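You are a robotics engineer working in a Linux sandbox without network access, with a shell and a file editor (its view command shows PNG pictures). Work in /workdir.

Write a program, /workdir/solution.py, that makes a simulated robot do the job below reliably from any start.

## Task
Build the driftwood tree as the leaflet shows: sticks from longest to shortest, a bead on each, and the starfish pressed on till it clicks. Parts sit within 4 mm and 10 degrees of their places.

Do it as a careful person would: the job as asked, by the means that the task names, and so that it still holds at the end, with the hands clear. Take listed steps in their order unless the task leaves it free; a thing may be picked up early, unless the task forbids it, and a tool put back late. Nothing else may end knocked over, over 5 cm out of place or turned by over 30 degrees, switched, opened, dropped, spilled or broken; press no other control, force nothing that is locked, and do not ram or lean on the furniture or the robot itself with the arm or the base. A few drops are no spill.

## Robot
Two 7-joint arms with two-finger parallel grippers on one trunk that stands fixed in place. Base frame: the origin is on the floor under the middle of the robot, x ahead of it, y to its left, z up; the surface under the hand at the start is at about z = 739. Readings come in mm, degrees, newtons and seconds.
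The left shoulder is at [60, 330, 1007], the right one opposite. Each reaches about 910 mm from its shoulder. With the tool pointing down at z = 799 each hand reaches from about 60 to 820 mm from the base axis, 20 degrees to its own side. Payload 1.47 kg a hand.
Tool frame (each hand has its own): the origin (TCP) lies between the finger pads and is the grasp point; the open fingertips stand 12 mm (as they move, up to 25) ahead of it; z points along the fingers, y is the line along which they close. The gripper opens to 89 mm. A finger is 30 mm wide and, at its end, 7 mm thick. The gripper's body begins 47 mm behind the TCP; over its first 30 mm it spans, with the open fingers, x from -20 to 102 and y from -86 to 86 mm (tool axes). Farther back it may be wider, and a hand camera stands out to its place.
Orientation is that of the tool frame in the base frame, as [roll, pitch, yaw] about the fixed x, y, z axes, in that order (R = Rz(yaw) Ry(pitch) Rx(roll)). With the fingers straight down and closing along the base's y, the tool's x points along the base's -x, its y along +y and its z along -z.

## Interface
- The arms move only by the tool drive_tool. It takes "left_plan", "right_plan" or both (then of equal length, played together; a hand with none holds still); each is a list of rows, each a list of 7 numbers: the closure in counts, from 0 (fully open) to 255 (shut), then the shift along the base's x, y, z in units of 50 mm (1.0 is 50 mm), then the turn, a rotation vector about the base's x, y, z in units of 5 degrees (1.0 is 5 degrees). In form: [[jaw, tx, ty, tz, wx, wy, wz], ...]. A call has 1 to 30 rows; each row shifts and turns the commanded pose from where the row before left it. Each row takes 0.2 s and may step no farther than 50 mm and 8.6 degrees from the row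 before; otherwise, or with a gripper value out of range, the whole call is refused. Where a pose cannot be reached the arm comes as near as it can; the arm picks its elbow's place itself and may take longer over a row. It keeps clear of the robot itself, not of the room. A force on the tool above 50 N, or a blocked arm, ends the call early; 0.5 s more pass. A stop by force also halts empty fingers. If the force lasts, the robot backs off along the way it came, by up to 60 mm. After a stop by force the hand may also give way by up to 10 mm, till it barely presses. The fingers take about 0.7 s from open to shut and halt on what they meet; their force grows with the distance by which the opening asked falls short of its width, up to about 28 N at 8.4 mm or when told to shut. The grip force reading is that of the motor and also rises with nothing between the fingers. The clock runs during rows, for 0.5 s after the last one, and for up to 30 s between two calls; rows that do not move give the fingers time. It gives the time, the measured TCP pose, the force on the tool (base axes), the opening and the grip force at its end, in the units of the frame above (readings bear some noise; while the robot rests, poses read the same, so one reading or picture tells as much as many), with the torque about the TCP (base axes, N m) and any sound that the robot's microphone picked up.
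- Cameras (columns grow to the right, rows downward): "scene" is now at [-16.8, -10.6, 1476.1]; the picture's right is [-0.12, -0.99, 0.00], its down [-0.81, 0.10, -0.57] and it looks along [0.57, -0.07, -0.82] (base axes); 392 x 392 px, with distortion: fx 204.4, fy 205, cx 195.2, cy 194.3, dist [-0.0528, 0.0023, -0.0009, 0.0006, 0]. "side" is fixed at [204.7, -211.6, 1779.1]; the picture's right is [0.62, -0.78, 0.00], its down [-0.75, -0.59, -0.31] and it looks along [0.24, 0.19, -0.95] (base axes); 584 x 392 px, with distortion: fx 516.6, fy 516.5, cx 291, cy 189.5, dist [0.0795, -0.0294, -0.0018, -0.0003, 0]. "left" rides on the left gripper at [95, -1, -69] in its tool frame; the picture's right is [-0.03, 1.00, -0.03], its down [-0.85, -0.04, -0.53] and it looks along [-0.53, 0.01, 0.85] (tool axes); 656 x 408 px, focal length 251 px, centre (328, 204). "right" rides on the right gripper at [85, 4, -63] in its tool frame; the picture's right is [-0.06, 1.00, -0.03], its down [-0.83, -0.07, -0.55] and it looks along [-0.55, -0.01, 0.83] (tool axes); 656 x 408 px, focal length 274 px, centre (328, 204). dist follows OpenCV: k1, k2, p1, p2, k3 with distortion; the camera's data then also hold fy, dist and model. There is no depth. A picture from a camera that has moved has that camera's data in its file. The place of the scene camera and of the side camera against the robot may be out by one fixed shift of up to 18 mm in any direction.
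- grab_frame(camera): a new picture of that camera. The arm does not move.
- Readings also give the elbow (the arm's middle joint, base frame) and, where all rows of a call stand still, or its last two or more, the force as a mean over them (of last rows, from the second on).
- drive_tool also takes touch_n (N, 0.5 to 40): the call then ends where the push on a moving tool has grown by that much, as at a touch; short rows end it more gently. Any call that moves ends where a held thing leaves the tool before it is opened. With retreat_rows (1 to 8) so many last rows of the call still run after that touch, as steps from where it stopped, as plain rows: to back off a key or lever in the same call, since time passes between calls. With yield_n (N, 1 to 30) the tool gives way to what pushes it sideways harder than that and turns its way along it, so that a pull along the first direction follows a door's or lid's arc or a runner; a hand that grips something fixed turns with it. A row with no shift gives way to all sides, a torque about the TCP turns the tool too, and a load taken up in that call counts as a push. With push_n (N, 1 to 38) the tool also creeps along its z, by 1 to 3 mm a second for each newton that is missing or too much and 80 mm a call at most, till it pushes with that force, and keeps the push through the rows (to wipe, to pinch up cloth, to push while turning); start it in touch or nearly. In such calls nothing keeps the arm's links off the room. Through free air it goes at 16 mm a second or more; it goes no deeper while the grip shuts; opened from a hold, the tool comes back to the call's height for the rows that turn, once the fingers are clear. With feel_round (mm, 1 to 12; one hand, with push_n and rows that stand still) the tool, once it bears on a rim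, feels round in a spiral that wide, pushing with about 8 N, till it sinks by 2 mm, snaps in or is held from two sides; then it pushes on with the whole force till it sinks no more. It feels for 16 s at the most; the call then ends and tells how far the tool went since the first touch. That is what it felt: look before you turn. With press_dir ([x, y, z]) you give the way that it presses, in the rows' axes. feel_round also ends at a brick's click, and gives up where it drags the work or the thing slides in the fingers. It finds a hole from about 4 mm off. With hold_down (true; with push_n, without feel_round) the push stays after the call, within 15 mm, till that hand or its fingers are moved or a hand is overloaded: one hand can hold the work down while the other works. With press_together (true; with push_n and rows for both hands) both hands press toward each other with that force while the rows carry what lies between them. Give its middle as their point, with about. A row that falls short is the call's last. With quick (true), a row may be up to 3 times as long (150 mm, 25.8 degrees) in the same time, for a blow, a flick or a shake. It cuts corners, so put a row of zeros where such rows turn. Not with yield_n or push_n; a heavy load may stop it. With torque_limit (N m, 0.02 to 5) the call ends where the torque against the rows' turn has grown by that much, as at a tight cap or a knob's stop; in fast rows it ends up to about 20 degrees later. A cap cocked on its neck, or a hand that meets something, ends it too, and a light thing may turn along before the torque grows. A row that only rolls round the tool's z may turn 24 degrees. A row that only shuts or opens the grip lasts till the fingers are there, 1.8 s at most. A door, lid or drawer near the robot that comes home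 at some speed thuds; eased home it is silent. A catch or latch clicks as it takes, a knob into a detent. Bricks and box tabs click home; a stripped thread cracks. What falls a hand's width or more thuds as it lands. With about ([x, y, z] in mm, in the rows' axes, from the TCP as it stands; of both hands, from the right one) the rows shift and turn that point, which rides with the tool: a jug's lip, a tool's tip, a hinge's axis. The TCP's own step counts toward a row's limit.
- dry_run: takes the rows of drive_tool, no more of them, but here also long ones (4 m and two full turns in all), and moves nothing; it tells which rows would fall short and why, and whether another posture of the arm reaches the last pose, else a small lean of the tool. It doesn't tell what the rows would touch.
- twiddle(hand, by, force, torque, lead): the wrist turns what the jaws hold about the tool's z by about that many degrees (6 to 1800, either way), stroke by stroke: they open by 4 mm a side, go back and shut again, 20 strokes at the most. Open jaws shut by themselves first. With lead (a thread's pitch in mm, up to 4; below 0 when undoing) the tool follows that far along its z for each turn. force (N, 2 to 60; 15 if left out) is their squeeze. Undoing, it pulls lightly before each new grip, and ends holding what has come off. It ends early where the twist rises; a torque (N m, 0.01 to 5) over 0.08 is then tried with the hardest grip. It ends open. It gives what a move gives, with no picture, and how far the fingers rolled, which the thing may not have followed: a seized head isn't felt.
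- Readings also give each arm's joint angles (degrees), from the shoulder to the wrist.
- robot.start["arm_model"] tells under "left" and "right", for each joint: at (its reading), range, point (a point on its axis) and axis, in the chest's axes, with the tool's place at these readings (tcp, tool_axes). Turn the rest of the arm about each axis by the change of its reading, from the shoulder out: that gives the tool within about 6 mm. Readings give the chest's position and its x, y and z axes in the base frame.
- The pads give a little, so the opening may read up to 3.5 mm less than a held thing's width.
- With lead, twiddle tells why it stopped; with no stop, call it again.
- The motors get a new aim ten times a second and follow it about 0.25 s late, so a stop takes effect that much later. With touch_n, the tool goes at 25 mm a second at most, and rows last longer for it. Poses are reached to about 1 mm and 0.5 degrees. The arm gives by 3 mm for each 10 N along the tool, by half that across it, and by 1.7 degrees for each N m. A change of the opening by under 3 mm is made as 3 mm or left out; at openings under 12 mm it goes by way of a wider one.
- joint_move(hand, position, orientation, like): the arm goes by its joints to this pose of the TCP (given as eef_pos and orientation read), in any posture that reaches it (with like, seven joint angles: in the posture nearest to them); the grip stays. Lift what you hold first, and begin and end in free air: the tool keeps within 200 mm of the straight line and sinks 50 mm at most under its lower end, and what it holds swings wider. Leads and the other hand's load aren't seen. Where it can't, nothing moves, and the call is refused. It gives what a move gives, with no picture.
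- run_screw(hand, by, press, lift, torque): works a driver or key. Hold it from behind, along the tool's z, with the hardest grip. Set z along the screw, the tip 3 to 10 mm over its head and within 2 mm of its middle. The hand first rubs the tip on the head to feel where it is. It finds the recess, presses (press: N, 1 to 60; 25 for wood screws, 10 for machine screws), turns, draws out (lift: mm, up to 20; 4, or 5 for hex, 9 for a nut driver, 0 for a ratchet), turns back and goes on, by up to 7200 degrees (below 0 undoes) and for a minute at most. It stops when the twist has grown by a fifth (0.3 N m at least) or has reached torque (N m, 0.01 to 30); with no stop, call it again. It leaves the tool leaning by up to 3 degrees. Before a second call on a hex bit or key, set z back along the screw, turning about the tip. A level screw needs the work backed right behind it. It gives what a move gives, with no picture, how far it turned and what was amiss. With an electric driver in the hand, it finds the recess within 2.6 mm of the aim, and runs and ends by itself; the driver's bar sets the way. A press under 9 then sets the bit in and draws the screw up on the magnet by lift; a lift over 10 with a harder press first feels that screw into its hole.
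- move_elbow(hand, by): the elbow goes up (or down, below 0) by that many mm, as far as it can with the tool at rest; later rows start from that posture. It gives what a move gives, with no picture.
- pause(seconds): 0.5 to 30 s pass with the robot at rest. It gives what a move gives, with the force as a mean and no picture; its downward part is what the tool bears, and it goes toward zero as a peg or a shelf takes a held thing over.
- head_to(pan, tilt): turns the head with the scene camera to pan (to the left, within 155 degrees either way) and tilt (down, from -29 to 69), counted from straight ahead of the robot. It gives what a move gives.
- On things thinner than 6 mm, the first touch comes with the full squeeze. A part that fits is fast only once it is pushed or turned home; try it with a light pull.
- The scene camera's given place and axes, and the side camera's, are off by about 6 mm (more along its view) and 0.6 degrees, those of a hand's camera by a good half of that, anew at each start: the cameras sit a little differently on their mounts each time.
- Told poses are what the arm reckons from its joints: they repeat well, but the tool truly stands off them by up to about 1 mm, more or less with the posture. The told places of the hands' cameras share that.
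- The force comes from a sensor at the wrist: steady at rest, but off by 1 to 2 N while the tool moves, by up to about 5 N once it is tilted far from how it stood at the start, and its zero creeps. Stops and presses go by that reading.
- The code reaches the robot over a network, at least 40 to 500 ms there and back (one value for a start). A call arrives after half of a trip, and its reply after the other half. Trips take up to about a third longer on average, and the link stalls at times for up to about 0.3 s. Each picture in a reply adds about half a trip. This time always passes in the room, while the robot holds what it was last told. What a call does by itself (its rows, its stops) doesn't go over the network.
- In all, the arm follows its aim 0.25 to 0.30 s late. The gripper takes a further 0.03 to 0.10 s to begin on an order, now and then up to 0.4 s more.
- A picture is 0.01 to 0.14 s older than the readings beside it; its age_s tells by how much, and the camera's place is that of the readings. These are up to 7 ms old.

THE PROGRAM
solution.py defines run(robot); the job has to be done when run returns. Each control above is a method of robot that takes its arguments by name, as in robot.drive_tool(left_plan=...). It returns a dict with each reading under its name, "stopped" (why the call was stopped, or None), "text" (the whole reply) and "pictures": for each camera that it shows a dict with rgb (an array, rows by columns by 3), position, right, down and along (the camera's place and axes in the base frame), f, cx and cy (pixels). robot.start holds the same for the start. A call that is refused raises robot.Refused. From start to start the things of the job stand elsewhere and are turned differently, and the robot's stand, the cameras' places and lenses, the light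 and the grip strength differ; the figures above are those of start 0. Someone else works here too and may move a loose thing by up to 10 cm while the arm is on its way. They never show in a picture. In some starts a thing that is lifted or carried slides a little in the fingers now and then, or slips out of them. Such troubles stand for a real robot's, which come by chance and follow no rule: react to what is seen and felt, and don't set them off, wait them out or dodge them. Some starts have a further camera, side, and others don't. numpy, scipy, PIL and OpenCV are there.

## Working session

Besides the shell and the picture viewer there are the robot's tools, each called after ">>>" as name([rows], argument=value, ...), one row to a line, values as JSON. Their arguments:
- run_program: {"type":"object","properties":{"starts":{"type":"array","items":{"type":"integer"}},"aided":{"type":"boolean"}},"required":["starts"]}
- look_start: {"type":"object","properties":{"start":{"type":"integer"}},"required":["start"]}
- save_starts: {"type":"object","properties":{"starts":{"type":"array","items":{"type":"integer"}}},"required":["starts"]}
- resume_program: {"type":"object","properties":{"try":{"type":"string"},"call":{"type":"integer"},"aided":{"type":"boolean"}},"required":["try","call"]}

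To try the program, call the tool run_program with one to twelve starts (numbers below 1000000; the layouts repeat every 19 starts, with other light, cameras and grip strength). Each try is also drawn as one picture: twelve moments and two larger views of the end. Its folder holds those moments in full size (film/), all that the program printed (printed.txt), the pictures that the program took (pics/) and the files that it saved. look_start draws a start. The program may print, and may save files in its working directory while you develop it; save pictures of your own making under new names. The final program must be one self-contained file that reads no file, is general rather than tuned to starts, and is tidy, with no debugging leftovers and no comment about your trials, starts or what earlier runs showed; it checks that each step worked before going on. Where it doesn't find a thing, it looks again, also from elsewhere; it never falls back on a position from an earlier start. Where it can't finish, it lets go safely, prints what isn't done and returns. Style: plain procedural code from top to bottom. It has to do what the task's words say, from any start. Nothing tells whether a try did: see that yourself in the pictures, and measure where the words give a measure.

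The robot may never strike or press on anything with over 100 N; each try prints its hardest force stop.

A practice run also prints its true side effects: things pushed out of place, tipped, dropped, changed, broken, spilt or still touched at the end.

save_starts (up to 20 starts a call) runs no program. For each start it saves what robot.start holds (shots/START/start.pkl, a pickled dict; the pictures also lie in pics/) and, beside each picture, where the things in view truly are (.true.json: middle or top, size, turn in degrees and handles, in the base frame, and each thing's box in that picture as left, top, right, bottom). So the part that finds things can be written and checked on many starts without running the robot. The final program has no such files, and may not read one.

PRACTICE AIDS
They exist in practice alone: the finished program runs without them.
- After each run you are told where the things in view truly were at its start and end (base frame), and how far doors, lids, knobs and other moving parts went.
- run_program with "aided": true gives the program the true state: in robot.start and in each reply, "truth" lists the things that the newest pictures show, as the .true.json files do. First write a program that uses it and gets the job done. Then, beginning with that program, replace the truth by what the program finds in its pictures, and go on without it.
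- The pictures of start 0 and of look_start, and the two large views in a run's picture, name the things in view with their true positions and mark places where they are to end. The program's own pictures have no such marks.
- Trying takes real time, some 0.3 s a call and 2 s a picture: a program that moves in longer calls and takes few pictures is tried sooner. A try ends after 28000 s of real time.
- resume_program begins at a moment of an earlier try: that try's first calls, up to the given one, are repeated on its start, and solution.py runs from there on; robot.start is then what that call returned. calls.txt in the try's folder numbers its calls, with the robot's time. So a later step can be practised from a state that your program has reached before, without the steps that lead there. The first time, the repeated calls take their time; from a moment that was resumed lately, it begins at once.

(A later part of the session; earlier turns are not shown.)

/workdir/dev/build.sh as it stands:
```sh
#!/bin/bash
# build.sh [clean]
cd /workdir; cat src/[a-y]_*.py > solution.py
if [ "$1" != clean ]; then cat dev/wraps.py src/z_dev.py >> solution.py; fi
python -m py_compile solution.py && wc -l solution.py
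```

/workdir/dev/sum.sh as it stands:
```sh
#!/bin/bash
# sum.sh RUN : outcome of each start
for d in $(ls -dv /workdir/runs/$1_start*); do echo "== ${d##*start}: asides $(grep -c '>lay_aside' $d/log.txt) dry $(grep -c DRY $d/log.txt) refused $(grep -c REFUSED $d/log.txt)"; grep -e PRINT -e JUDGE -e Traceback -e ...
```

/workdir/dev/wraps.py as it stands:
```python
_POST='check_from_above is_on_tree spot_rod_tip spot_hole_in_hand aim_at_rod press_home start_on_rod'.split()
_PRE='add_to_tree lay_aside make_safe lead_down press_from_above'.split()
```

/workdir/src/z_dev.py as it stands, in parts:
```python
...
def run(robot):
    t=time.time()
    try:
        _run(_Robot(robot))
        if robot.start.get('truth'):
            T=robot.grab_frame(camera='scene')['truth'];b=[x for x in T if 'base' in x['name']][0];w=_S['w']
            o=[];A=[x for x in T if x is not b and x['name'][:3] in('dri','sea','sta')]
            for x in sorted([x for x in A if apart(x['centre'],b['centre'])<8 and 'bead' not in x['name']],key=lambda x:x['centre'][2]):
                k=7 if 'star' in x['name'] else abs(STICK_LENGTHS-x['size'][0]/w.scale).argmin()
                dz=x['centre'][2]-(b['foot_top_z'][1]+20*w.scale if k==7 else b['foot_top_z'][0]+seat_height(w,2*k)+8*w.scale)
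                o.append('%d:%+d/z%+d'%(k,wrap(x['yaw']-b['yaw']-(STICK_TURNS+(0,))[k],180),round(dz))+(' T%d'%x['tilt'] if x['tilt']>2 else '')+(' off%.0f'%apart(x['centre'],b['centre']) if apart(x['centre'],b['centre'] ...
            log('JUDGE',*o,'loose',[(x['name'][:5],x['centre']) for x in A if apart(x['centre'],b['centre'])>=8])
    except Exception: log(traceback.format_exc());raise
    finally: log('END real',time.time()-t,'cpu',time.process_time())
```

>>> run_program(starts=[3,4,6,7,8,9,10,13], aided=true)

```text
start 3: the program crashed; ended at 87 s after 54 calls; force stops 0; side effects: tree stick1 is still touched; picture: runs/018_start3/film.png
truly, at the start (base frame, mm): stone tree base middle [485.0, 62.0, 867.0], turned -79.0 degrees; driftwood stick middle [448.0, 260.0, 751.0], turned -67.0 degrees; sea glass bead middle [365.0, -135.0, 749.0], turned 126.0 degrees; driftwood stick middle [298.0, 220.0, 751.0], turned -76.0 degrees; sea glass bead middle [343.0, 12.0, 749.0], turned -63.0 degrees; driftwood stick middle [581.0, -144.0, 751.0], turned 107.0 degrees; sea glass bead middle [317.0, -105.0, 749.0], turned -34.0 degrees; driftwood stick middle [566.0, 283.0, 751.0], turned 107.0 degrees; sea glass bead middle [245.0, 107.0, 749.0], turned -61.0 degrees; driftwood stick middle [372.0, 181.0, 751.0], turned -84.0 degrees; sea glass bead middle [431.0, -167.0, 749.0], turned -44.0 degrees; driftwood stick middle [502.0, -81.0, 751.0], turned 93.0 degrees; sea glass bead middle [333.0, 57.0, 749.0], turned 14.0 degrees; driftwood stick middle [517.0, 293.0, 751.0], turned -86.0 degrees; sea glass bead middle [368.0, -54.0, 749.0], turned -95.0 degrees; starfish topper middle [519.0, -195.0, 792.0], turned -157.0 degrees
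truly, at the end (base frame, mm): stone tree base middle [485.0, 62.0, 867.0], turned -79.0 degrees; driftwood stick middle [516.0, 97.0, 1029.0], turned -77.0 degrees; sea glass bead middle [365.0, -135.0, 749.0], turned 126.0 degrees; driftwood stick middle [298.0, 220.0, 751.0], turned -76.0 degrees; sea glass bead middle [343.0, 12.0, 749.0], turned -63.0 degrees; driftwood stick middle [581.0, -144.0, 751.0], turned 107.0 degrees; sea glass bead middle [317.0, -105.0, 749.0], turned -34.0 degrees; driftwood stick middle [566.0, 283.0, 751.0], turned 107.0 degrees; sea glass bead middle [245.0, 107.0, 749.0], turned -61.0 degrees; driftwood stick middle [372.0, 181.0, 751.0], turned -84.0 degrees; sea glass bead middle [431.0, -167.0, 749.0], turned -44.0 degrees; driftwood stick middle [420.0, -53.0, 751.0], turned 95.0 degrees; sea glass bead middle [333.0, 57.0, 749.0], turned 14.0 degrees; driftwood stick middle [517.0, 293.0, 751.0], turned -86.0 degrees; sea glass bead middle [368.0, -54.0, 749.0], turned -95.0 degrees; starfish topper middle [519.0, -195.0, 792.0], turned -157.0 degrees
Setback: the fingers are empty.
Traceback (most recent call last):
  File "solution.py", line 1440, in run
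    _run(_Robot(robot))
    ~~~~^^^^^^^^^^^^^^^
  File "solution.py", line 1360, in run
    build(world)
    ~~~~~^^^^^^^
  File "solution.py", line 1348, in build
    add_to_tree(world, way)
    ~~~~~~~~~~~^^^^^^^^^^^^
  File "solution.py", line 1413, in g
    t=time.process_time();r=f(*a,**k);t=time.process_time()-t
                            ~^^^^^^^^
  File "solution.py", line 1228, in add_to_tree
    world.held.on_rod = any(start_on_rod(arm, aim_at_rod(world, arm, *end.pose[3:])) for _ in range(2))
                        ~~~^^^^^^^^^^^^^^^^^^^^^^^^^^^^^^^^^^^^^^^^^^^^^^^^^^^^^^^^^^^^^^^^^^^^^^^^^^^^
  File "solution.py", line 1228, in <genexpr>
    world.held.on_rod = any(start_on_rod(arm, aim_at_rod(world, arm, *end.pose[3:])) for _ in range(2))
                                              ~~~~~~~~~~^^^^^^^^^^^^^^^^^^^^^^^^^^^
  File "solution.py", line 1413, in g
    t=time.process_time();r=f(*a,**k);t=time.process_time()-t
                            ~^^^^^^^^
  File "solution.py", line 1132, in aim_at_rod
    views.append(look(arm))
                 ~~~~^^^^^
  File "solution.py", line 1423, in look
    by=traceback.extract_stack()[-2].name,table=w.table,scale=w.scale,built=w.built,stone=getattr(w,'stone',None) and w.stone.xy.copy(),held=w.held and w.held.kind))
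                                                                                                                                                        ^^^^^^^^^^^
AttributeError: 'types.SimpleNamespace' object has no attribute 'kind'

start 4: the program crashed; ended at 69 s after 41 calls; force stops 0; side effects: tree stick1 is still touched; picture: runs/018_start4/film.png
truly, at the start (base frame, mm): stone tree base middle [428.0, -10.0, 868.0], turned -16.0 degrees; driftwood stick middle [287.0, 235.0, 755.0], turned -96.0 degrees; sea glass bead middle [396.0, -120.0, 752.0], turned 130.0 degrees; driftwood stick middle [555.0, 175.0, 755.0], turned 78.0 degrees; sea glass bead middle [263.0, -73.0, 752.0], turned 177.0 degrees; driftwood stick middle [459.0, 167.0, 755.0], turned -74.0 degrees; sea glass bead middle [361.0, 137.0, 752.0], turned 66.0 degrees; driftwood stick middle [575.0, 335.0, 755.0], turned -170.0 degrees; sea glass bead middle [388.0, 177.0, 752.0], turned 116.0 degrees; driftwood stick middle [561.0, -166.0, 755.0], turned -72.0 degrees; sea glass bead middle [313.0, -150.0, 752.0], turned -77.0 degrees; driftwood stick middle [318.0, 68.0, 755.0], turned 90.0 degrees; sea glass bead middle [264.0, -252.0, 752.0], turned -8.0 degrees; driftwood stick middle [438.0, -174.0, 755.0], turned 87.0 degrees; sea glass bead middle [361.0, -181.0, 752.0], turned -93.0 degrees; starfish topper middle [502.0, -228.0, 795.0], turned 18.0 degrees
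truly, at the end (base frame, mm): stone tree base middle [428.0, -10.0, 868.0], turned -16.0 degrees; driftwood stick middle [414.0, 32.0, 1023.0], turned 165.0 degrees; sea glass bead middle [396.0, -120.0, 752.0], turned 130.0 degrees; driftwood stick middle [555.0, 175.0, 755.0], turned 78.0 degrees; sea glass bead middle [263.0, -73.0, 752.0], turned 177.0 degrees; driftwood stick middle [459.0, 167.0, 755.0], turned -74.0 degrees; sea glass bead middle [361.0, 137.0, 752.0], turned 66.0 degrees; driftwood stick middle [575.0, 335.0, 755.0], turned -170.0 degrees; sea glass bead middle [388.0, 177.0, 752.0], turned 116.0 degrees; driftwood stick middle [561.0, -166.0, 755.0], turned -72.0 degrees; sea glass bead middle [313.0, -150.0, 752.0], turned -77.0 degrees; driftwood stick middle [318.0, 68.0, 755.0], turned 90.0 degrees; sea glass bead middle [264.0, -252.0, 752.0], turned -8.0 degrees; driftwood stick middle [438.0, -174.0, 755.0], turned 87.0 degrees; sea glass bead middle [361.0, -181.0, 752.0], turned -93.0 degrees; starfish topper middle [502.0, -228.0, 795.0], turned 18.0 degrees
Traceback (most recent call last):
  File "solution.py", line 1440, in run
    _run(_Robot(robot))
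    ~~~~^^^^^^^^^^^^^^^
  File "solution.py", line 1360, in run
    build(world)
    ~~~~~^^^^^^^
  File "solution.py", line 1348, in build
    add_to_tree(world, way)
    ~~~~~~~~~~~^^^^^^^^^^^^
  File "solution.py", line 1413, in g
    t=time.process_time();r=f(*a,**k);t=time.process_time()-t
                            ~^^^^^^^^
  File "solution.py", line 1228, in add_to_tree
    world.held.on_rod = any(start_on_rod(arm, aim_at_rod(world, arm, *end.pose[3:])) for _ in range(2))
                        ~~~^^^^^^^^^^^^^^^^^^^^^^^^^^^^^^^^^^^^^^^^^^^^^^^^^^^^^^^^^^^^^^^^^^^^^^^^^^^^
  File "solution.py", line 1228, in <genexpr>
    world.held.on_rod = any(start_on_rod(arm, aim_at_rod(world, arm, *end.pose[3:])) for _ in range(2))
                                              ~~~~~~~~~~^^^^^^^^^^^^^^^^^^^^^^^^^^^
  File "solution.py", line 1413, in g
    t=time.process_time();r=f(*a,**k);t=time.process_time()-t
                            ~^^^^^^^^
  File "solution.py", line 1132, in aim_at_rod
    views.append(look(arm))
                 ~~~~^^^^^
  File "solution.py", line 1423, in look
    by=traceback.extract_stack()[-2].name,table=w.table,scale=w.scale,built=w.built,stone=getattr(w,'stone',None) and w.stone.xy.copy(),held=w.held and w.held.kind))
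                                                                                                                                                        ^^^^^^^^^^^
AttributeError: 'types.SimpleNamespace' object has no attribute 'kind'

start 6: the program crashed; ended at 163 s after 79 calls; force stops 0; side effects: tree stick1 is still touched; picture: runs/018_start6/film.png
truly, at the start (base frame, mm): stone tree base middle [483.0, 0.0, 860.0], turned -122.0 degrees; driftwood stick middle [388.0, 280.0, 744.0], turned 84.0 degrees; sea glass bead middle [305.0, -255.0, 741.0], turned -110.0 degrees; driftwood stick middle [584.0, 139.0, 744.0], turned 68.0 degrees; sea glass bead middle [350.0, -75.0, 741.0], turned 108.0 degrees; driftwood stick middle [519.0, 239.0, 744.0], turned 63.0 degrees; sea glass bead middle [461.0, -282.0, 741.0], turned 140.0 degrees; driftwood stick middle [594.0, -75.0, 744.0], turned -96.0 degrees; sea glass bead middle [324.0, -172.0, 741.0], turned 28.0 degrees; driftwood stick middle [448.0, 204.0, 744.0], turned -88.0 degrees; sea glass bead middle [411.0, -144.0, 741.0], turned 47.0 degrees; driftwood stick middle [332.0, 260.0, 744.0], turned -79.0 degrees; sea glass bead middle [361.0, 139.0, 741.0], turned -63.0 degrees; driftwood stick middle [511.0, -163.0, 744.0], turned 104.0 degrees; sea glass bead middle [335.0, 38.0, 741.0], turned -178.0 degrees; starfish topper middle [577.0, -250.0, 785.0], turned 19.0 degrees
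truly, at the end (base frame, mm): stone tree base middle [483.0, 0.0, 860.0], turned -122.0 degrees; driftwood stick middle [438.0, -2.0, 1025.0], turned 58.0 degrees; sea glass bead middle [305.0, -255.0, 741.0], turned -110.0 degrees; driftwood stick middle [438.0, 98.0, 744.0], turned -164.0 degrees; sea glass bead middle [350.0, -75.0, 741.0], turned 108.0 degrees; driftwood stick middle [519.0, 239.0, 744.0], turned 63.0 degrees; sea glass bead middle [461.0, -282.0, 741.0], turned 140.0 degrees; driftwood stick middle [594.0, -75.0, 744.0], turned -96.0 degrees; sea glass bead middle [324.0, -172.0, 741.0], turned 28.0 degrees; driftwood stick middle [448.0, 204.0, 744.0], turned -88.0 degrees; sea glass bead middle [411.0, -144.0, 741.0], turned 47.0 degrees; driftwood stick middle [332.0, 260.0, 744.0], turned -79.0 degrees; sea glass bead middle [361.0, 139.0, 741.0], turned -63.0 degrees; driftwood stick middle [511.0, -163.0, 744.0], turned 104.0 degrees; sea glass bead middle [335.0, 38.0, 741.0], turned -178.0 degrees; starfish topper middle [577.0, -250.0, 785.0], turned 19.0 degrees
Traceback (most recent call last):
  File "solution.py", line 1440, in run
    _run(_Robot(robot))
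    ~~~~^^^^^^^^^^^^^^^
  File "solution.py", line 1360, in run
    build(world)
    ~~~~~^^^^^^^
  File "solution.py", line 1348, in build
    add_to_tree(world, way)
    ~~~~~~~~~~~^^^^^^^^^^^^
  File "solution.py", line 1413, in g
    t=time.process_time();r=f(*a,**k);t=time.process_time()-t
                            ~^^^^^^^^
  File "solution.py", line 1228, in add_to_tree
    world.held.on_rod = any(start_on_rod(arm, aim_at_rod(world, arm, *end.pose[3:])) for _ in range(2))
                        ~~~^^^^^^^^^^^^^^^^^^^^^^^^^^^^^^^^^^^^^^^^^^^^^^^^^^^^^^^^^^^^^^^^^^^^^^^^^^^^
  File "solution.py", line 1228, in <genexpr>
    world.held.on_rod = any(start_on_rod(arm, aim_at_rod(world, arm, *end.pose[3:])) for _ in range(2))
                                              ~~~~~~~~~~^^^^^^^^^^^^^^^^^^^^^^^^^^^
  File "solution.py", line 1413, in g
    t=time.process_time();r=f(*a,**k);t=time.process_time()-t
                            ~^^^^^^^^
  File "solution.py", line 1132, in aim_at_rod
    views.append(look(arm))
                 ~~~~^^^^^
  File "solution.py", line 1423, in look
    by=traceback.extract_stack()[-2].name,table=w.table,scale=w.scale,built=w.built,stone=getattr(w,'stone',None) and w.stone.xy.copy(),held=w.held and w.held.kind))
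                                                                                                                                                        ^^^^^^^^^^^
AttributeError: 'types.SimpleNamespace' object has no attribute 'kind'

start 7: the program crashed; ended at 116 s after 59 calls; force stops 0; side effects: tree stick1 is still touched; picture: runs/018_start7/film.png
truly, at the start (base frame, mm): stone tree base middle [535.0, 101.0, 852.0], turned -86.0 degrees; driftwood stick middle [487.0, 344.0, 739.0], turned -95.0 degrees; sea glass bead middle [426.0, -37.0, 737.0], turned -58.0 degrees; driftwood stick middle [372.0, 331.0, 739.0], turned -7.0 degrees; sea glass bead middle [312.0, 191.0, 737.0], turned -20.0 degrees; driftwood stick middle [622.0, -96.0, 739.0], turned 106.0 degrees; sea glass bead middle [378.0, 224.0, 737.0], turned -94.0 degrees; driftwood stick middle [649.0, 369.0, 739.0], turned 164.0 degrees; sea glass bead middle [373.0, -82.0, 737.0], turned -108.0 degrees; driftwood stick middle [423.0, 70.0, 739.0], turned 118.0 degrees; sea glass bead middle [410.0, -123.0, 737.0], turned -52.0 degrees; driftwood stick middle [356.0, -15.0, 739.0], turned -12.0 degrees; sea glass bead middle [484.0, -115.0, 737.0], turned -56.0 degrees; driftwood stick middle [572.0, 255.0, 739.0], turned -128.0 degrees; sea glass bead middle [372.0, -146.0, 737.0], turned -9.0 degrees; starfish topper middle [577.0, -114.0, 779.0], turned -121.0 degrees
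truly, at the end (base frame, mm): stone tree base middle [535.0, 101.0, 852.0], turned -86.0 degrees; driftwood stick middle [499.0, 74.0, 1011.0], turned 94.0 degrees; sea glass bead middle [426.0, -37.0, 737.0], turned -58.0 degrees; driftwood stick middle [372.0, 331.0, 739.0], turned -7.0 degrees; sea glass bead middle [312.0, 191.0, 737.0], turned -20.0 degrees; driftwood stick middle [622.0, -96.0, 739.0], turned 106.0 degrees; sea glass bead middle [378.0, 224.0, 737.0], turned -94.0 degrees; driftwood stick middle [649.0, 369.0, 739.0], turned 164.0 degrees; sea glass bead middle [373.0, -82.0, 737.0], turned -108.0 degrees; driftwood stick middle [423.0, 70.0, 739.0], turned 118.0 degrees; sea glass bead middle [410.0, -123.0, 737.0], turned -52.0 degrees; driftwood stick middle [356.0, -15.0, 739.0], turned -12.0 degrees; sea glass bead middle [484.0, -115.0, 737.0], turned -56.0 degrees; driftwood stick middle [572.0, 255.0, 739.0], turned -128.0 degrees; sea glass bead middle [372.0, -146.0, 737.0], turned -9.0 degrees; starfish topper middle [577.0, -114.0, 779.0], turned -121.0 degrees
Traceback (most recent call last):
  File "solution.py", line 1440, in run
    _run(_Robot(robot))
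    ~~~~^^^^^^^^^^^^^^^
  File "solution.py", line 1360, in run
    build(world)
    ~~~~~^^^^^^^
  File "solution.py", line 1348, in build
    add_to_tree(world, way)
    ~~~~~~~~~~~^^^^^^^^^^^^
  File "solution.py", line 1413, in g
    t=time.process_time();r=f(*a,**k);t=time.process_time()-t
                            ~^^^^^^^^
  File "solution.py", line 1228, in add_to_tree
    world.held.on_rod = any(start_on_rod(arm, aim_at_rod(world, arm, *end.pose[3:])) for _ in range(2))
                        ~~~^^^^^^^^^^^^^^^^^^^^^^^^^^^^^^^^^^^^^^^^^^^^^^^^^^^^^^^^^^^^^^^^^^^^^^^^^^^^
  File "solution.py", line 1228, in <genexpr>
    world.held.on_rod = any(start_on_rod(arm, aim_at_rod(world, arm, *end.pose[3:])) for _ in range(2))
                                              ~~~~~~~~~~^^^^^^^^^^^^^^^^^^^^^^^^^^^
  File "solution.py", line 1413, in g
    t=time.process_time();r=f(*a,**k);t=time.process_time()-t
                            ~^^^^^^^^
  File "solution.py", line 1132, in aim_at_rod
    views.append(look(arm))
                 ~~~~^^^^^
  File "solution.py", line 1423, in look
    by=traceback.extract_stack()[-2].name,table=w.table,scale=w.scale,built=w.built,stone=getattr(w,'stone',None) and w.stone.xy.copy(),held=w.held and w.held.kind))
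                                                                                                                                                        ^^^^^^^^^^^
AttributeError: 'types.SimpleNamespace' object has no attribute 'kind'

start 8: the program crashed; ended at 67 s after 37 calls; force stops 0; side effects: tree stick1 is still touched; picture: runs/018_start8/film.png
truly, at the start (base frame, mm): stone tree base middle [462.0, 175.0, 858.0], turned -160.0 degrees; driftwood stick middle [326.0, 272.0, 739.0], turned -87.0 degrees; sea glass bead middle [364.0, 102.0, 737.0], turned -124.0 degrees; driftwood stick middle [267.0, 273.0, 739.0], turned 89.0 degrees; sea glass bead middle [734.0, -63.0, 737.0], turned -32.0 degrees; driftwood stick middle [570.0, -22.0, 739.0], turned -100.0 degrees; sea glass bead middle [346.0, -96.0, 737.0], turned -133.0 degrees; driftwood stick middle [550.0, 428.0, 739.0], turned -78.0 degrees; sea glass bead middle [610.0, 173.0, 737.0], turned 67.0 degrees; driftwood stick middle [393.0, 346.0, 739.0], turned -93.0 degrees; sea glass bead middle [395.0, 26.0, 737.0], turned -65.0 degrees; driftwood stick middle [465.0, 13.0, 739.0], turned -130.0 degrees; sea glass bead middle [389.0, -92.0, 737.0], turned 173.0 degrees; driftwood stick middle [587.0, 238.0, 739.0], turned -97.0 degrees; sea glass bead middle [323.0, -41.0, 737.0], turned -131.0 degrees; starfish topper middle [500.0, -91.0, 781.0], turned 31.0 degrees
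truly, at the end (base frame, mm): stone tree base middle [462.0, 175.0, 858.0], turned -160.0 degrees; driftwood stick middle [424.0, 202.0, 1023.0], turned -160.0 degrees; sea glass bead middle [364.0, 102.0, 737.0], turned -124.0 degrees; driftwood stick middle [267.0, 273.0, 739.0], turned 89.0 degrees; sea glass bead middle [734.0, -63.0, 737.0], turned -32.0 degrees; driftwood stick middle [570.0, -22.0, 739.0], turned -100.0 degrees; sea glass bead middle [346.0, -96.0, 737.0], turned -133.0 degrees; driftwood stick middle [550.0, 428.0, 739.0], turned -78.0 degrees; sea glass bead middle [610.0, 173.0, 737.0], turned 67.0 degrees; driftwood stick middle [393.0, 346.0, 739.0], turned -93.0 degrees; sea glass bead middle [395.0, 26.0, 737.0], turned -65.0 degrees; driftwood stick middle [465.0, 13.0, 739.0], turned -130.0 degrees; sea glass bead middle [389.0, -92.0, 737.0], turned 173.0 degrees; driftwood stick middle [587.0, 238.0, 739.0], turned -97.0 degrees; sea glass bead middle [323.0, -41.0, 737.0], turned -131.0 degrees; starfish topper middle [500.0, -91.0, 781.0], turned 31.0 degrees
Traceback (most recent call last):
  File "solution.py", line 1440, in run
    _run(_Robot(robot))
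    ~~~~^^^^^^^^^^^^^^^
  File "solution.py", line 1360, in run
    build(world)
    ~~~~~^^^^^^^
  File "solution.py", line 1348, in build
    add_to_tree(world, way)
    ~~~~~~~~~~~^^^^^^^^^^^^
  File "solution.py", line 1413, in g
    t=time.process_time();r=f(*a,**k);t=time.process_time()-t
                            ~^^^^^^^^
  File "solution.py", line 1228, in add_to_tree
    world.held.on_rod = any(start_on_rod(arm, aim_at_rod(world, arm, *end.pose[3:])) for _ in range(2))
                        ~~~^^^^^^^^^^^^^^^^^^^^^^^^^^^^^^^^^^^^^^^^^^^^^^^^^^^^^^^^^^^^^^^^^^^^^^^^^^^^
  File "solution.py", line 1228, in <genexpr>
    world.held.on_rod = any(start_on_rod(arm, aim_at_rod(world, arm, *end.pose[3:])) for _ in range(2))
                                              ~~~~~~~~~~^^^^^^^^^^^^^^^^^^^^^^^^^^^
  File "solution.py", line 1413, in g
    t=time.process_time();r=f(*a,**k);t=time.process_time()-t
                            ~^^^^^^^^
  File "solution.py", line 1132, in aim_at_rod
    views.append(look(arm))
                 ~~~~^^^^^
  File "solution.py", line 1423, in look
    by=traceback.extract_stack()[-2].name,table=w.table,scale=w.scale,built=w.built,stone=getattr(w,'stone',None) and w.stone.xy.copy(),held=w.held and w.held.kind))
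                                                                                                                                                        ^^^^^^^^^^^
AttributeError: 'types.SimpleNamespace' object has no attribute 'kind'

start 9: the program crashed; ended at 119 s after 59 calls; force stops 0; side effects: tree stick1 is still touched; picture: runs/018_start9/film.png
truly, at the start (base frame, mm): stone tree base middle [467.0, 77.0, 876.0], turned -110.0 degrees; driftwood stick middle [454.0, 302.0, 746.0], turned -88.0 degrees; sea glass bead middle [385.0, -112.0, 743.0], turned 38.0 degrees; driftwood stick middle [617.0, -28.0, 746.0], turned -76.0 degrees; sea glass bead middle [350.0, -180.0, 743.0], turned -7.0 degrees; driftwood stick middle [602.0, 311.0, 746.0], turned -94.0 degrees; sea glass bead middle [474.0, -208.0, 743.0], turned 55.0 degrees; driftwood stick middle [351.0, 150.0, 746.0], turned 92.0 degrees; sea glass bead middle [375.0, -43.0, 743.0], turned 106.0 degrees; driftwood stick middle [574.0, -65.0, 746.0], turned -83.0 degrees; sea glass bead middle [330.0, -127.0, 743.0], turned -118.0 degrees; driftwood stick middle [308.0, 362.0, 746.0], turned 153.0 degrees; sea glass bead middle [462.0, -27.0, 743.0], turned -114.0 degrees; driftwood stick middle [544.0, 221.0, 746.0], turned -106.0 degrees; sea glass bead middle [353.0, 30.0, 743.0], turned 120.0 degrees; starfish topper middle [483.0, -133.0, 792.0], turned -80.0 degrees
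truly, at the end (base frame, mm): stone tree base middle [467.0, 77.0, 876.0], turned -110.0 degrees; driftwood stick middle [511.0, 87.0, 1055.0], turned -111.0 degrees; sea glass bead middle [385.0, -112.0, 743.0], turned 38.0 degrees; driftwood stick middle [617.0, -28.0, 746.0], turned -76.0 degrees; sea glass bead middle [350.0, -180.0, 743.0], turned -7.0 degrees; driftwood stick middle [602.0, 311.0, 746.0], turned -94.0 degrees; sea glass bead middle [474.0, -208.0, 743.0], turned 55.0 degrees; driftwood stick middle [351.0, 150.0, 746.0], turned 92.0 degrees; sea glass bead middle [375.0, -43.0, 743.0], turned 106.0 degrees; driftwood stick middle [574.0, -65.0, 746.0], turned -83.0 degrees; sea glass bead middle [330.0, -127.0, 743.0], turned -118.0 degrees; driftwood stick middle [308.0, 362.0, 746.0], turned 153.0 degrees; sea glass bead middle [400.0, -160.0, 743.0], turned -174.0 degrees; driftwood stick middle [544.0, 221.0, 746.0], turned -106.0 degrees; sea glass bead middle [353.0, 30.0, 743.0], turned 120.0 degrees; starfish topper middle [483.0, -133.0, 792.0], turned -80.0 degrees
Traceback (most recent call last):
  File "solution.py", line 1440, in run
    _run(_Robot(robot))
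    ~~~~^^^^^^^^^^^^^^^
  File "solution.py", line 1360, in run
    build(world)
    ~~~~~^^^^^^^
  File "solution.py", line 1348, in build
    add_to_tree(world, way)
    ~~~~~~~~~~~^^^^^^^^^^^^
  File "solution.py", line 1413, in g
    t=time.process_time();r=f(*a,**k);t=time.process_time()-t
                            ~^^^^^^^^
  File "solution.py", line 1228, in add_to_tree
    world.held.on_rod = any(start_on_rod(arm, aim_at_rod(world, arm, *end.pose[3:])) for _ in range(2))
                        ~~~^^^^^^^^^^^^^^^^^^^^^^^^^^^^^^^^^^^^^^^^^^^^^^^^^^^^^^^^^^^^^^^^^^^^^^^^^^^^
  File "solution.py", line 1228, in <genexpr>
    world.held.on_rod = any(start_on_rod(arm, aim_at_rod(world, arm, *end.pose[3:])) for _ in range(2))
                                              ~~~~~~~~~~^^^^^^^^^^^^^^^^^^^^^^^^^^^
  File "solution.py", line 1413, in g
    t=time.process_time();r=f(*a,**k);t=time.process_time()-t
                            ~^^^^^^^^
  File "solution.py", line 1132, in aim_at_rod
    views.append(look(arm))
                 ~~~~^^^^^
  File "solution.py", line 1423, in look
    by=traceback.extract_stack()[-2].name,table=w.table,scale=w.scale,built=w.built,stone=getattr(w,'stone',None) and w.stone.xy.copy(),held=w.held and w.held.kind))
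                                                                                                                                                        ^^^^^^^^^^^
AttributeError: 'types.SimpleNamespace' object has no attribute 'kind'

start 10: the program crashed; ended at 103 s after 61 calls; force stops 0; side effects: tree stick1 is still touched; picture: runs/018_start10/film.png
truly, at the start (base frame, mm): stone tree base middle [517.0, -43.0, 873.0], turned -106.0 degrees; driftwood stick middle [339.0, 198.0, 745.0], turned -88.0 degrees; sea glass bead middle [455.0, -170.0, 742.0], turned -180.0 degrees; driftwood stick middle [622.0, -185.0, 745.0], turned -91.0 degrees; sea glass bead middle [394.0, -172.0, 742.0], turned -21.0 degrees; driftwood stick middle [477.0, 195.0, 745.0], turned 84.0 degrees; sea glass bead middle [355.0, -214.0, 742.0], turned -127.0 degrees; driftwood stick middle [583.0, 252.0, 745.0], turned 86.0 degrees; sea glass bead middle [465.0, -228.0, 742.0], turned -37.0 degrees; driftwood stick middle [308.0, -54.0, 745.0], turned 130.0 degrees; sea glass bead middle [611.0, 7.0, 742.0], turned 77.0 degrees; driftwood stick middle [411.0, -34.0, 745.0], turned -87.0 degrees; sea glass bead middle [333.0, -256.0, 742.0], turned 170.0 degrees; driftwood stick middle [391.0, 153.0, 745.0], turned 80.0 degrees; sea glass bead middle [424.0, -137.0, 742.0], turned 37.0 degrees; starfish topper middle [511.0, -245.0, 790.0], turned 171.0 degrees
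truly, at the end (base frame, mm): stone tree base middle [517.0, -43.0, 873.0], turned -106.0 degrees; driftwood stick middle [473.0, -56.0, 1046.0], turned -108.0 degrees; sea glass bead middle [455.0, -170.0, 742.0], turned -180.0 degrees; driftwood stick middle [622.0, -185.0, 745.0], turned -91.0 degrees; sea glass bead middle [394.0, -172.0, 742.0], turned -21.0 degrees; driftwood stick middle [477.0, 195.0, 745.0], turned 84.0 degrees; sea glass bead middle [355.0, -214.0, 742.0], turned -127.0 degrees; driftwood stick middle [583.0, 252.0, 745.0], turned 86.0 degrees; sea glass bead middle [465.0, -228.0, 742.0], turned -37.0 degrees; driftwood stick middle [308.0, -54.0, 745.0], turned 130.0 degrees; sea glass bead middle [439.0, 41.0, 742.0], turned 122.0 degrees; driftwood stick middle [411.0, -34.0, 745.0], turned -87.0 degrees; sea glass bead middle [333.0, -256.0, 742.0], turned 170.0 degrees; driftwood stick middle [391.0, 153.0, 745.0], turned 80.0 degrees; sea glass bead middle [424.0, -137.0, 742.0], turned 37.0 degrees; starfish topper middle [511.0, -245.0, 790.0], turned 171.0 degrees
Traceback (most recent call last):
  File "solution.py", line 1440, in run
    _run(_Robot(robot))
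    ~~~~^^^^^^^^^^^^^^^
  File "solution.py", line 1360, in run
    build(world)
    ~~~~~^^^^^^^
  File "solution.py", line 1348, in build
    add_to_tree(world, way)
    ~~~~~~~~~~~^^^^^^^^^^^^
  File "solution.py", line 1413, in g
    t=time.process_time();r=f(*a,**k);t=time.process_time()-t
                            ~^^^^^^^^
  File "solution.py", line 1228, in add_to_tree
    world.held.on_rod = any(start_on_rod(arm, aim_at_rod(world, arm, *end.pose[3:])) for _ in range(2))
                        ~~~^^^^^^^^^^^^^^^^^^^^^^^^^^^^^^^^^^^^^^^^^^^^^^^^^^^^^^^^^^^^^^^^^^^^^^^^^^^^
  File "solution.py", line 1228, in <genexpr>
    world.held.on_rod = any(start_on_rod(arm, aim_at_rod(world, arm, *end.pose[3:])) for _ in range(2))
                                              ~~~~~~~~~~^^^^^^^^^^^^^^^^^^^^^^^^^^^
  File "solution.py", line 1413, in g
    t=time.process_time();r=f(*a,**k);t=time.process_time()-t
                            ~^^^^^^^^
  File "solution.py", line 1132, in aim_at_rod
    views.append(look(arm))
                 ~~~~^^^^^
  File "solution.py", line 1423, in look
    by=traceback.extract_stack()[-2].name,table=w.table,scale=w.scale,built=w.built,stone=getattr(w,'stone',None) and w.stone.xy.copy(),held=w.held and w.held.kind))
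                                                                                                                                                        ^^^^^^^^^^^
AttributeError: 'types.SimpleNamespace' object has no attribute 'kind'

start 13: the program crashed; ended at 69 s after 37 calls; force stops 0; side effects: tree stick1 is still touched; picture: runs/018_start13/film.png
truly, at the start (base frame, mm): stone tree base middle [532.0, -32.0, 862.0], turned -80.0 degrees; driftwood stick middle [331.0, 162.0, 739.0], turned -103.0 degrees; sea glass bead middle [655.0, -127.0, 737.0], turned 19.0 degrees; driftwood stick middle [660.0, 142.0, 739.0], turned 86.0 degrees; sea glass bead middle [351.0, 6.0, 737.0], turned 152.0 degrees; driftwood stick middle [511.0, 191.0, 739.0], turned -89.0 degrees; sea glass bead middle [392.0, -80.0, 737.0], turned 148.0 degrees; driftwood stick middle [401.0, 114.0, 739.0], turned 79.0 degrees; sea glass bead middle [413.0, -135.0, 737.0], turned -52.0 degrees; driftwood stick middle [628.0, -243.0, 739.0], turned 71.0 degrees; sea glass bead middle [303.0, -163.0, 737.0], turned -42.0 degrees; driftwood stick middle [590.0, 165.0, 739.0], turned 76.0 degrees; sea glass bead middle [430.0, -254.0, 737.0], turned -162.0 degrees; driftwood stick middle [521.0, -183.0, 739.0], turned 178.0 degrees; sea glass bead middle [458.0, -301.0, 737.0], turned 129.0 degrees; starfish topper middle [514.0, -312.0, 783.0], turned -155.0 degrees
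truly, at the end (base frame, mm): stone tree base middle [532.0, -32.0, 862.0], turned -80.0 degrees; driftwood stick middle [500.0, -62.0, 1031.0], turned -80.0 degrees; sea glass bead middle [655.0, -127.0, 737.0], turned 19.0 degrees; driftwood stick middle [660.0, 142.0, 739.0], turned 86.0 degrees; sea glass bead middle [351.0, 6.0, 737.0], turned 152.0 degrees; driftwood stick middle [511.0, 191.0, 739.0], turned -89.0 degrees; sea glass bead middle [392.0, -80.0, 737.0], turned 148.0 degrees; driftwood stick middle [401.0, 114.0, 739.0], turned 79.0 degrees; sea glass bead middle [413.0, -135.0, 737.0], turned -52.0 degrees; driftwood stick middle [628.0, -243.0, 739.0], turned 71.0 degrees; sea glass bead middle [303.0, -163.0, 737.0], turned -42.0 degrees; driftwood stick middle [590.0, 165.0, 739.0], turned 76.0 degrees; sea glass bead middle [430.0, -254.0, 737.0], turned -162.0 degrees; driftwood stick middle [521.0, -183.0, 739.0], turned 178.0 degrees; sea glass bead middle [458.0, -301.0, 737.0], turned 129.0 degrees; starfish topper middle [514.0, -312.0, 783.0], turned -155.0 degrees
Traceback (most recent call last):
  File "solution.py", line 1440, in run
    _run(_Robot(robot))
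    ~~~~^^^^^^^^^^^^^^^
  File "solution.py", line 1360, in run
    build(world)
    ~~~~~^^^^^^^
  File "solution.py", line 1348, in build
    add_to_tree(world, way)
    ~~~~~~~~~~~^^^^^^^^^^^^
  File "solution.py", line 1413, in g
    t=time.process_time();r=f(*a,**k);t=time.process_time()-t
                            ~^^^^^^^^
  File "solution.py", line 1228, in add_to_tree
    world.held.on_rod = any(start_on_rod(arm, aim_at_rod(world, arm, *end.pose[3:])) for _ in range(2))
                        ~~~^^^^^^^^^^^^^^^^^^^^^^^^^^^^^^^^^^^^^^^^^^^^^^^^^^^^^^^^^^^^^^^^^^^^^^^^^^^^
  File "solution.py", line 1228, in <genexpr>
    world.held.on_rod = any(start_on_rod(arm, aim_at_rod(world, arm, *end.pose[3:])) for _ in range(2))
                                              ~~~~~~~~~~^^^^^^^^^^^^^^^^^^^^^^^^^^^
  File "solution.py", line 1413, in g
    t=time.process_time();r=f(*a,**k);t=time.process_time()-t
                            ~^^^^^^^^
  File "solution.py", line 1132, in aim_at_rod
    views.append(look(arm))
                 ~~~~^^^^^
  File "solution.py", line 1423, in look
    by=traceback.extract_stack()[-2].name,table=w.table,scale=w.scale,built=w.built,stone=getattr(w,'stone',None) and w.stone.xy.copy(),held=w.held and w.held.kind))
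                                                                                                                                                        ^^^^^^^^^^^
AttributeError: 'types.SimpleNamespace' object has no attribute 'kind'
```

```bash
cd /workdir && sed -i 's/w.held and w.held.kind/w.held and w.held.part.kind/; s/except Exception: log(traceback.format_exc());raise/except Exception: log(traceback.format_exc());builtins.print("CRASHED: see log.txt")/; s/^def print(\*a): log(.PRINT.,\*a);builtins.print(\*a)/def print(*a): log("PRINT",*a)/' src/z_dev.py && dev/build.sh
```

```text
1450 solution.py
```

>>> run_program(starts=[3,4], aided=true)

```text
start 3: the program ran to its end; ended at 781 s after 482 calls; force stops 0; side effects: none; picture: runs/019_start3/film.png
truly, at the start (base frame, mm): stone tree base middle [485.0, 62.0, 867.0], turned -79.0 degrees; driftwood stick middle [448.0, 260.0, 751.0], turned -67.0 degrees; sea glass bead middle [365.0, -135.0, 749.0], turned 126.0 degrees; driftwood stick middle [298.0, 220.0, 751.0], turned -76.0 degrees; sea glass bead middle [343.0, 12.0, 749.0], turned -63.0 degrees; driftwood stick middle [581.0, -144.0, 751.0], turned 107.0 degrees; sea glass bead middle [317.0, -105.0, 749.0], turned -34.0 degrees; driftwood stick middle [566.0, 283.0, 751.0], turned 107.0 degrees; sea glass bead middle [245.0, 107.0, 749.0], turned -61.0 degrees; driftwood stick middle [372.0, 181.0, 751.0], turned -84.0 degrees; sea glass bead middle [431.0, -167.0, 749.0], turned -44.0 degrees; driftwood stick middle [502.0, -81.0, 751.0], turned 93.0 degrees; sea glass bead middle [333.0, 57.0, 749.0], turned 14.0 degrees; driftwood stick middle [517.0, 293.0, 751.0], turned -86.0 degrees; sea glass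 bead middle [368.0, -54.0, 749.0], turned -95.0 degrees; starfish topper middle [519.0, -195.0, 792.0], turned -157.0 degrees
truly, at the end (base frame, mm): stone tree base middle [486.0, 61.0, 867.0], turned -80.0 degrees; driftwood stick middle [485.0, 62.0, 789.0], turned -77.0 degrees; sea glass bead middle [486.0, 62.0, 803.0], turned 123.0 degrees; driftwood stick middle [486.0, 62.0, 817.0], turned -53.0 degrees; sea glass bead middle [486.0, 62.0, 914.0], turned -20.0 degrees; driftwood stick middle [486.0, 62.0, 845.0], turned 84.0 degrees; sea glass bead middle [486.0, 61.0, 859.0], turned -19.0 degrees; driftwood stick middle [486.0, 62.0, 872.0], turned 117.0 degrees; sea glass bead middle [485.0, 62.0, 970.0], turned -106.0 degrees; driftwood stick middle [486.0, 61.0, 900.0], turned -99.0 degrees; sea glass bead middle [486.0, 62.0, 831.0], turned -45.0 degrees; driftwood stick middle [486.0, 61.0, 928.0], turned -61.0 degrees; sea glass bead middle [485.0, 62.0, 942.0], turned 0.0 degrees; driftwood stick middle [486.0, 62.0, 956.0], turned -77.0 degrees; sea glass bead middle [486.0, 61.0, 886.0], turned -66.0 degrees; starfish topper middle [486.0, 61.0, 1013.0], turned -77.0 degrees

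start 4: the program ran to its end; ended at 788 s after 475 calls; force stops 0; side effects: none; picture: runs/019_start4/film.png
truly, at the start (base frame, mm): stone tree base middle [428.0, -10.0, 868.0], turned -16.0 degrees; driftwood stick middle [287.0, 235.0, 755.0], turned -96.0 degrees; sea glass bead middle [396.0, -120.0, 752.0], turned 130.0 degrees; driftwood stick middle [555.0, 175.0, 755.0], turned 78.0 degrees; sea glass bead middle [263.0, -73.0, 752.0], turned 177.0 degrees; driftwood stick middle [459.0, 167.0, 755.0], turned -74.0 degrees; sea glass bead middle [361.0, 137.0, 752.0], turned 66.0 degrees; driftwood stick middle [575.0, 335.0, 755.0], turned -170.0 degrees; sea glass bead middle [388.0, 177.0, 752.0], turned 116.0 degrees; driftwood stick middle [561.0, -166.0, 755.0], turned -72.0 degrees; sea glass bead middle [313.0, -150.0, 752.0], turned -77.0 degrees; driftwood stick middle [318.0, 68.0, 755.0], turned 90.0 degrees; sea glass bead middle [264.0, -252.0, 752.0], turned -8.0 degrees; driftwood stick middle [438.0, -174.0, 755.0], turned 87.0 degrees; sea glass bead middle [361.0, -181.0, 752.0], turned -93.0 degrees; starfish topper middle [502.0, -228.0, 795.0], turned 18.0 degrees
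truly, at the end (base frame, mm): stone tree base middle [428.0, -10.0, 868.0], turned -16.0 degrees; driftwood stick middle [427.0, -10.0, 792.0], turned 164.0 degrees; sea glass bead middle [427.0, -10.0, 967.0], turned 86.0 degrees; driftwood stick middle [427.0, -10.0, 819.0], turned -172.0 degrees; sea glass bead middle [428.0, -10.0, 913.0], turned -152.0 degrees; driftwood stick middle [427.0, -10.0, 846.0], turned -35.0 degrees; sea glass bead middle [427.0, -10.0, 940.0], turned 83.0 degrees; driftwood stick middle [427.0, -10.0, 872.0], turned 178.0 degrees; sea glass bead middle [427.0, -10.0, 886.0], turned 91.0 degrees; driftwood stick middle [427.0, -10.0, 899.0], turned -37.0 degrees; sea glass bead middle [428.0, -10.0, 832.0], turned -76.0 degrees; driftwood stick middle [428.0, -10.0, 926.0], turned -180.0 degrees; sea glass bead middle [427.0, -10.0, 859.0], turned 6.0 degrees; driftwood stick middle [427.0, -10.0, 953.0], turned -15.0 degrees; sea glass bead middle [427.0, -9.0, 805.0], turned -93.0 degrees; starfish topper middle [428.0, -10.0, 1009.0], turned -15.0 degrees
```

```bash
cd /workdir; dev/sum.sh 019
```

```text
== 3: asides 3 dry 1 refused 0
481 781 The tree is built.
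481 781 JUDGE 0:+3/z-1 1:+3/z+0 2:+3/z+0 3:+3/z-1 4:+2/z+0 5:+3/z+0 6:+2/z+0 7:+3/z+1 loose ()
481 781 END real 988.23 cpu 25.37
== 4: asides 3 dry 1 refused 0
223 394 Setback: the fingers are empty.
474 788 The tree is built.
474 788 JUDGE 0:+0/z+0 1:+0/z+0 2:+0/z+0 3:+0/z-1 4:+0/z-1 5:+0/z-1 6:+0/z-1 7:+1/z+1 loose ()
474 788 END real 1000.72 cpu 27.26
```

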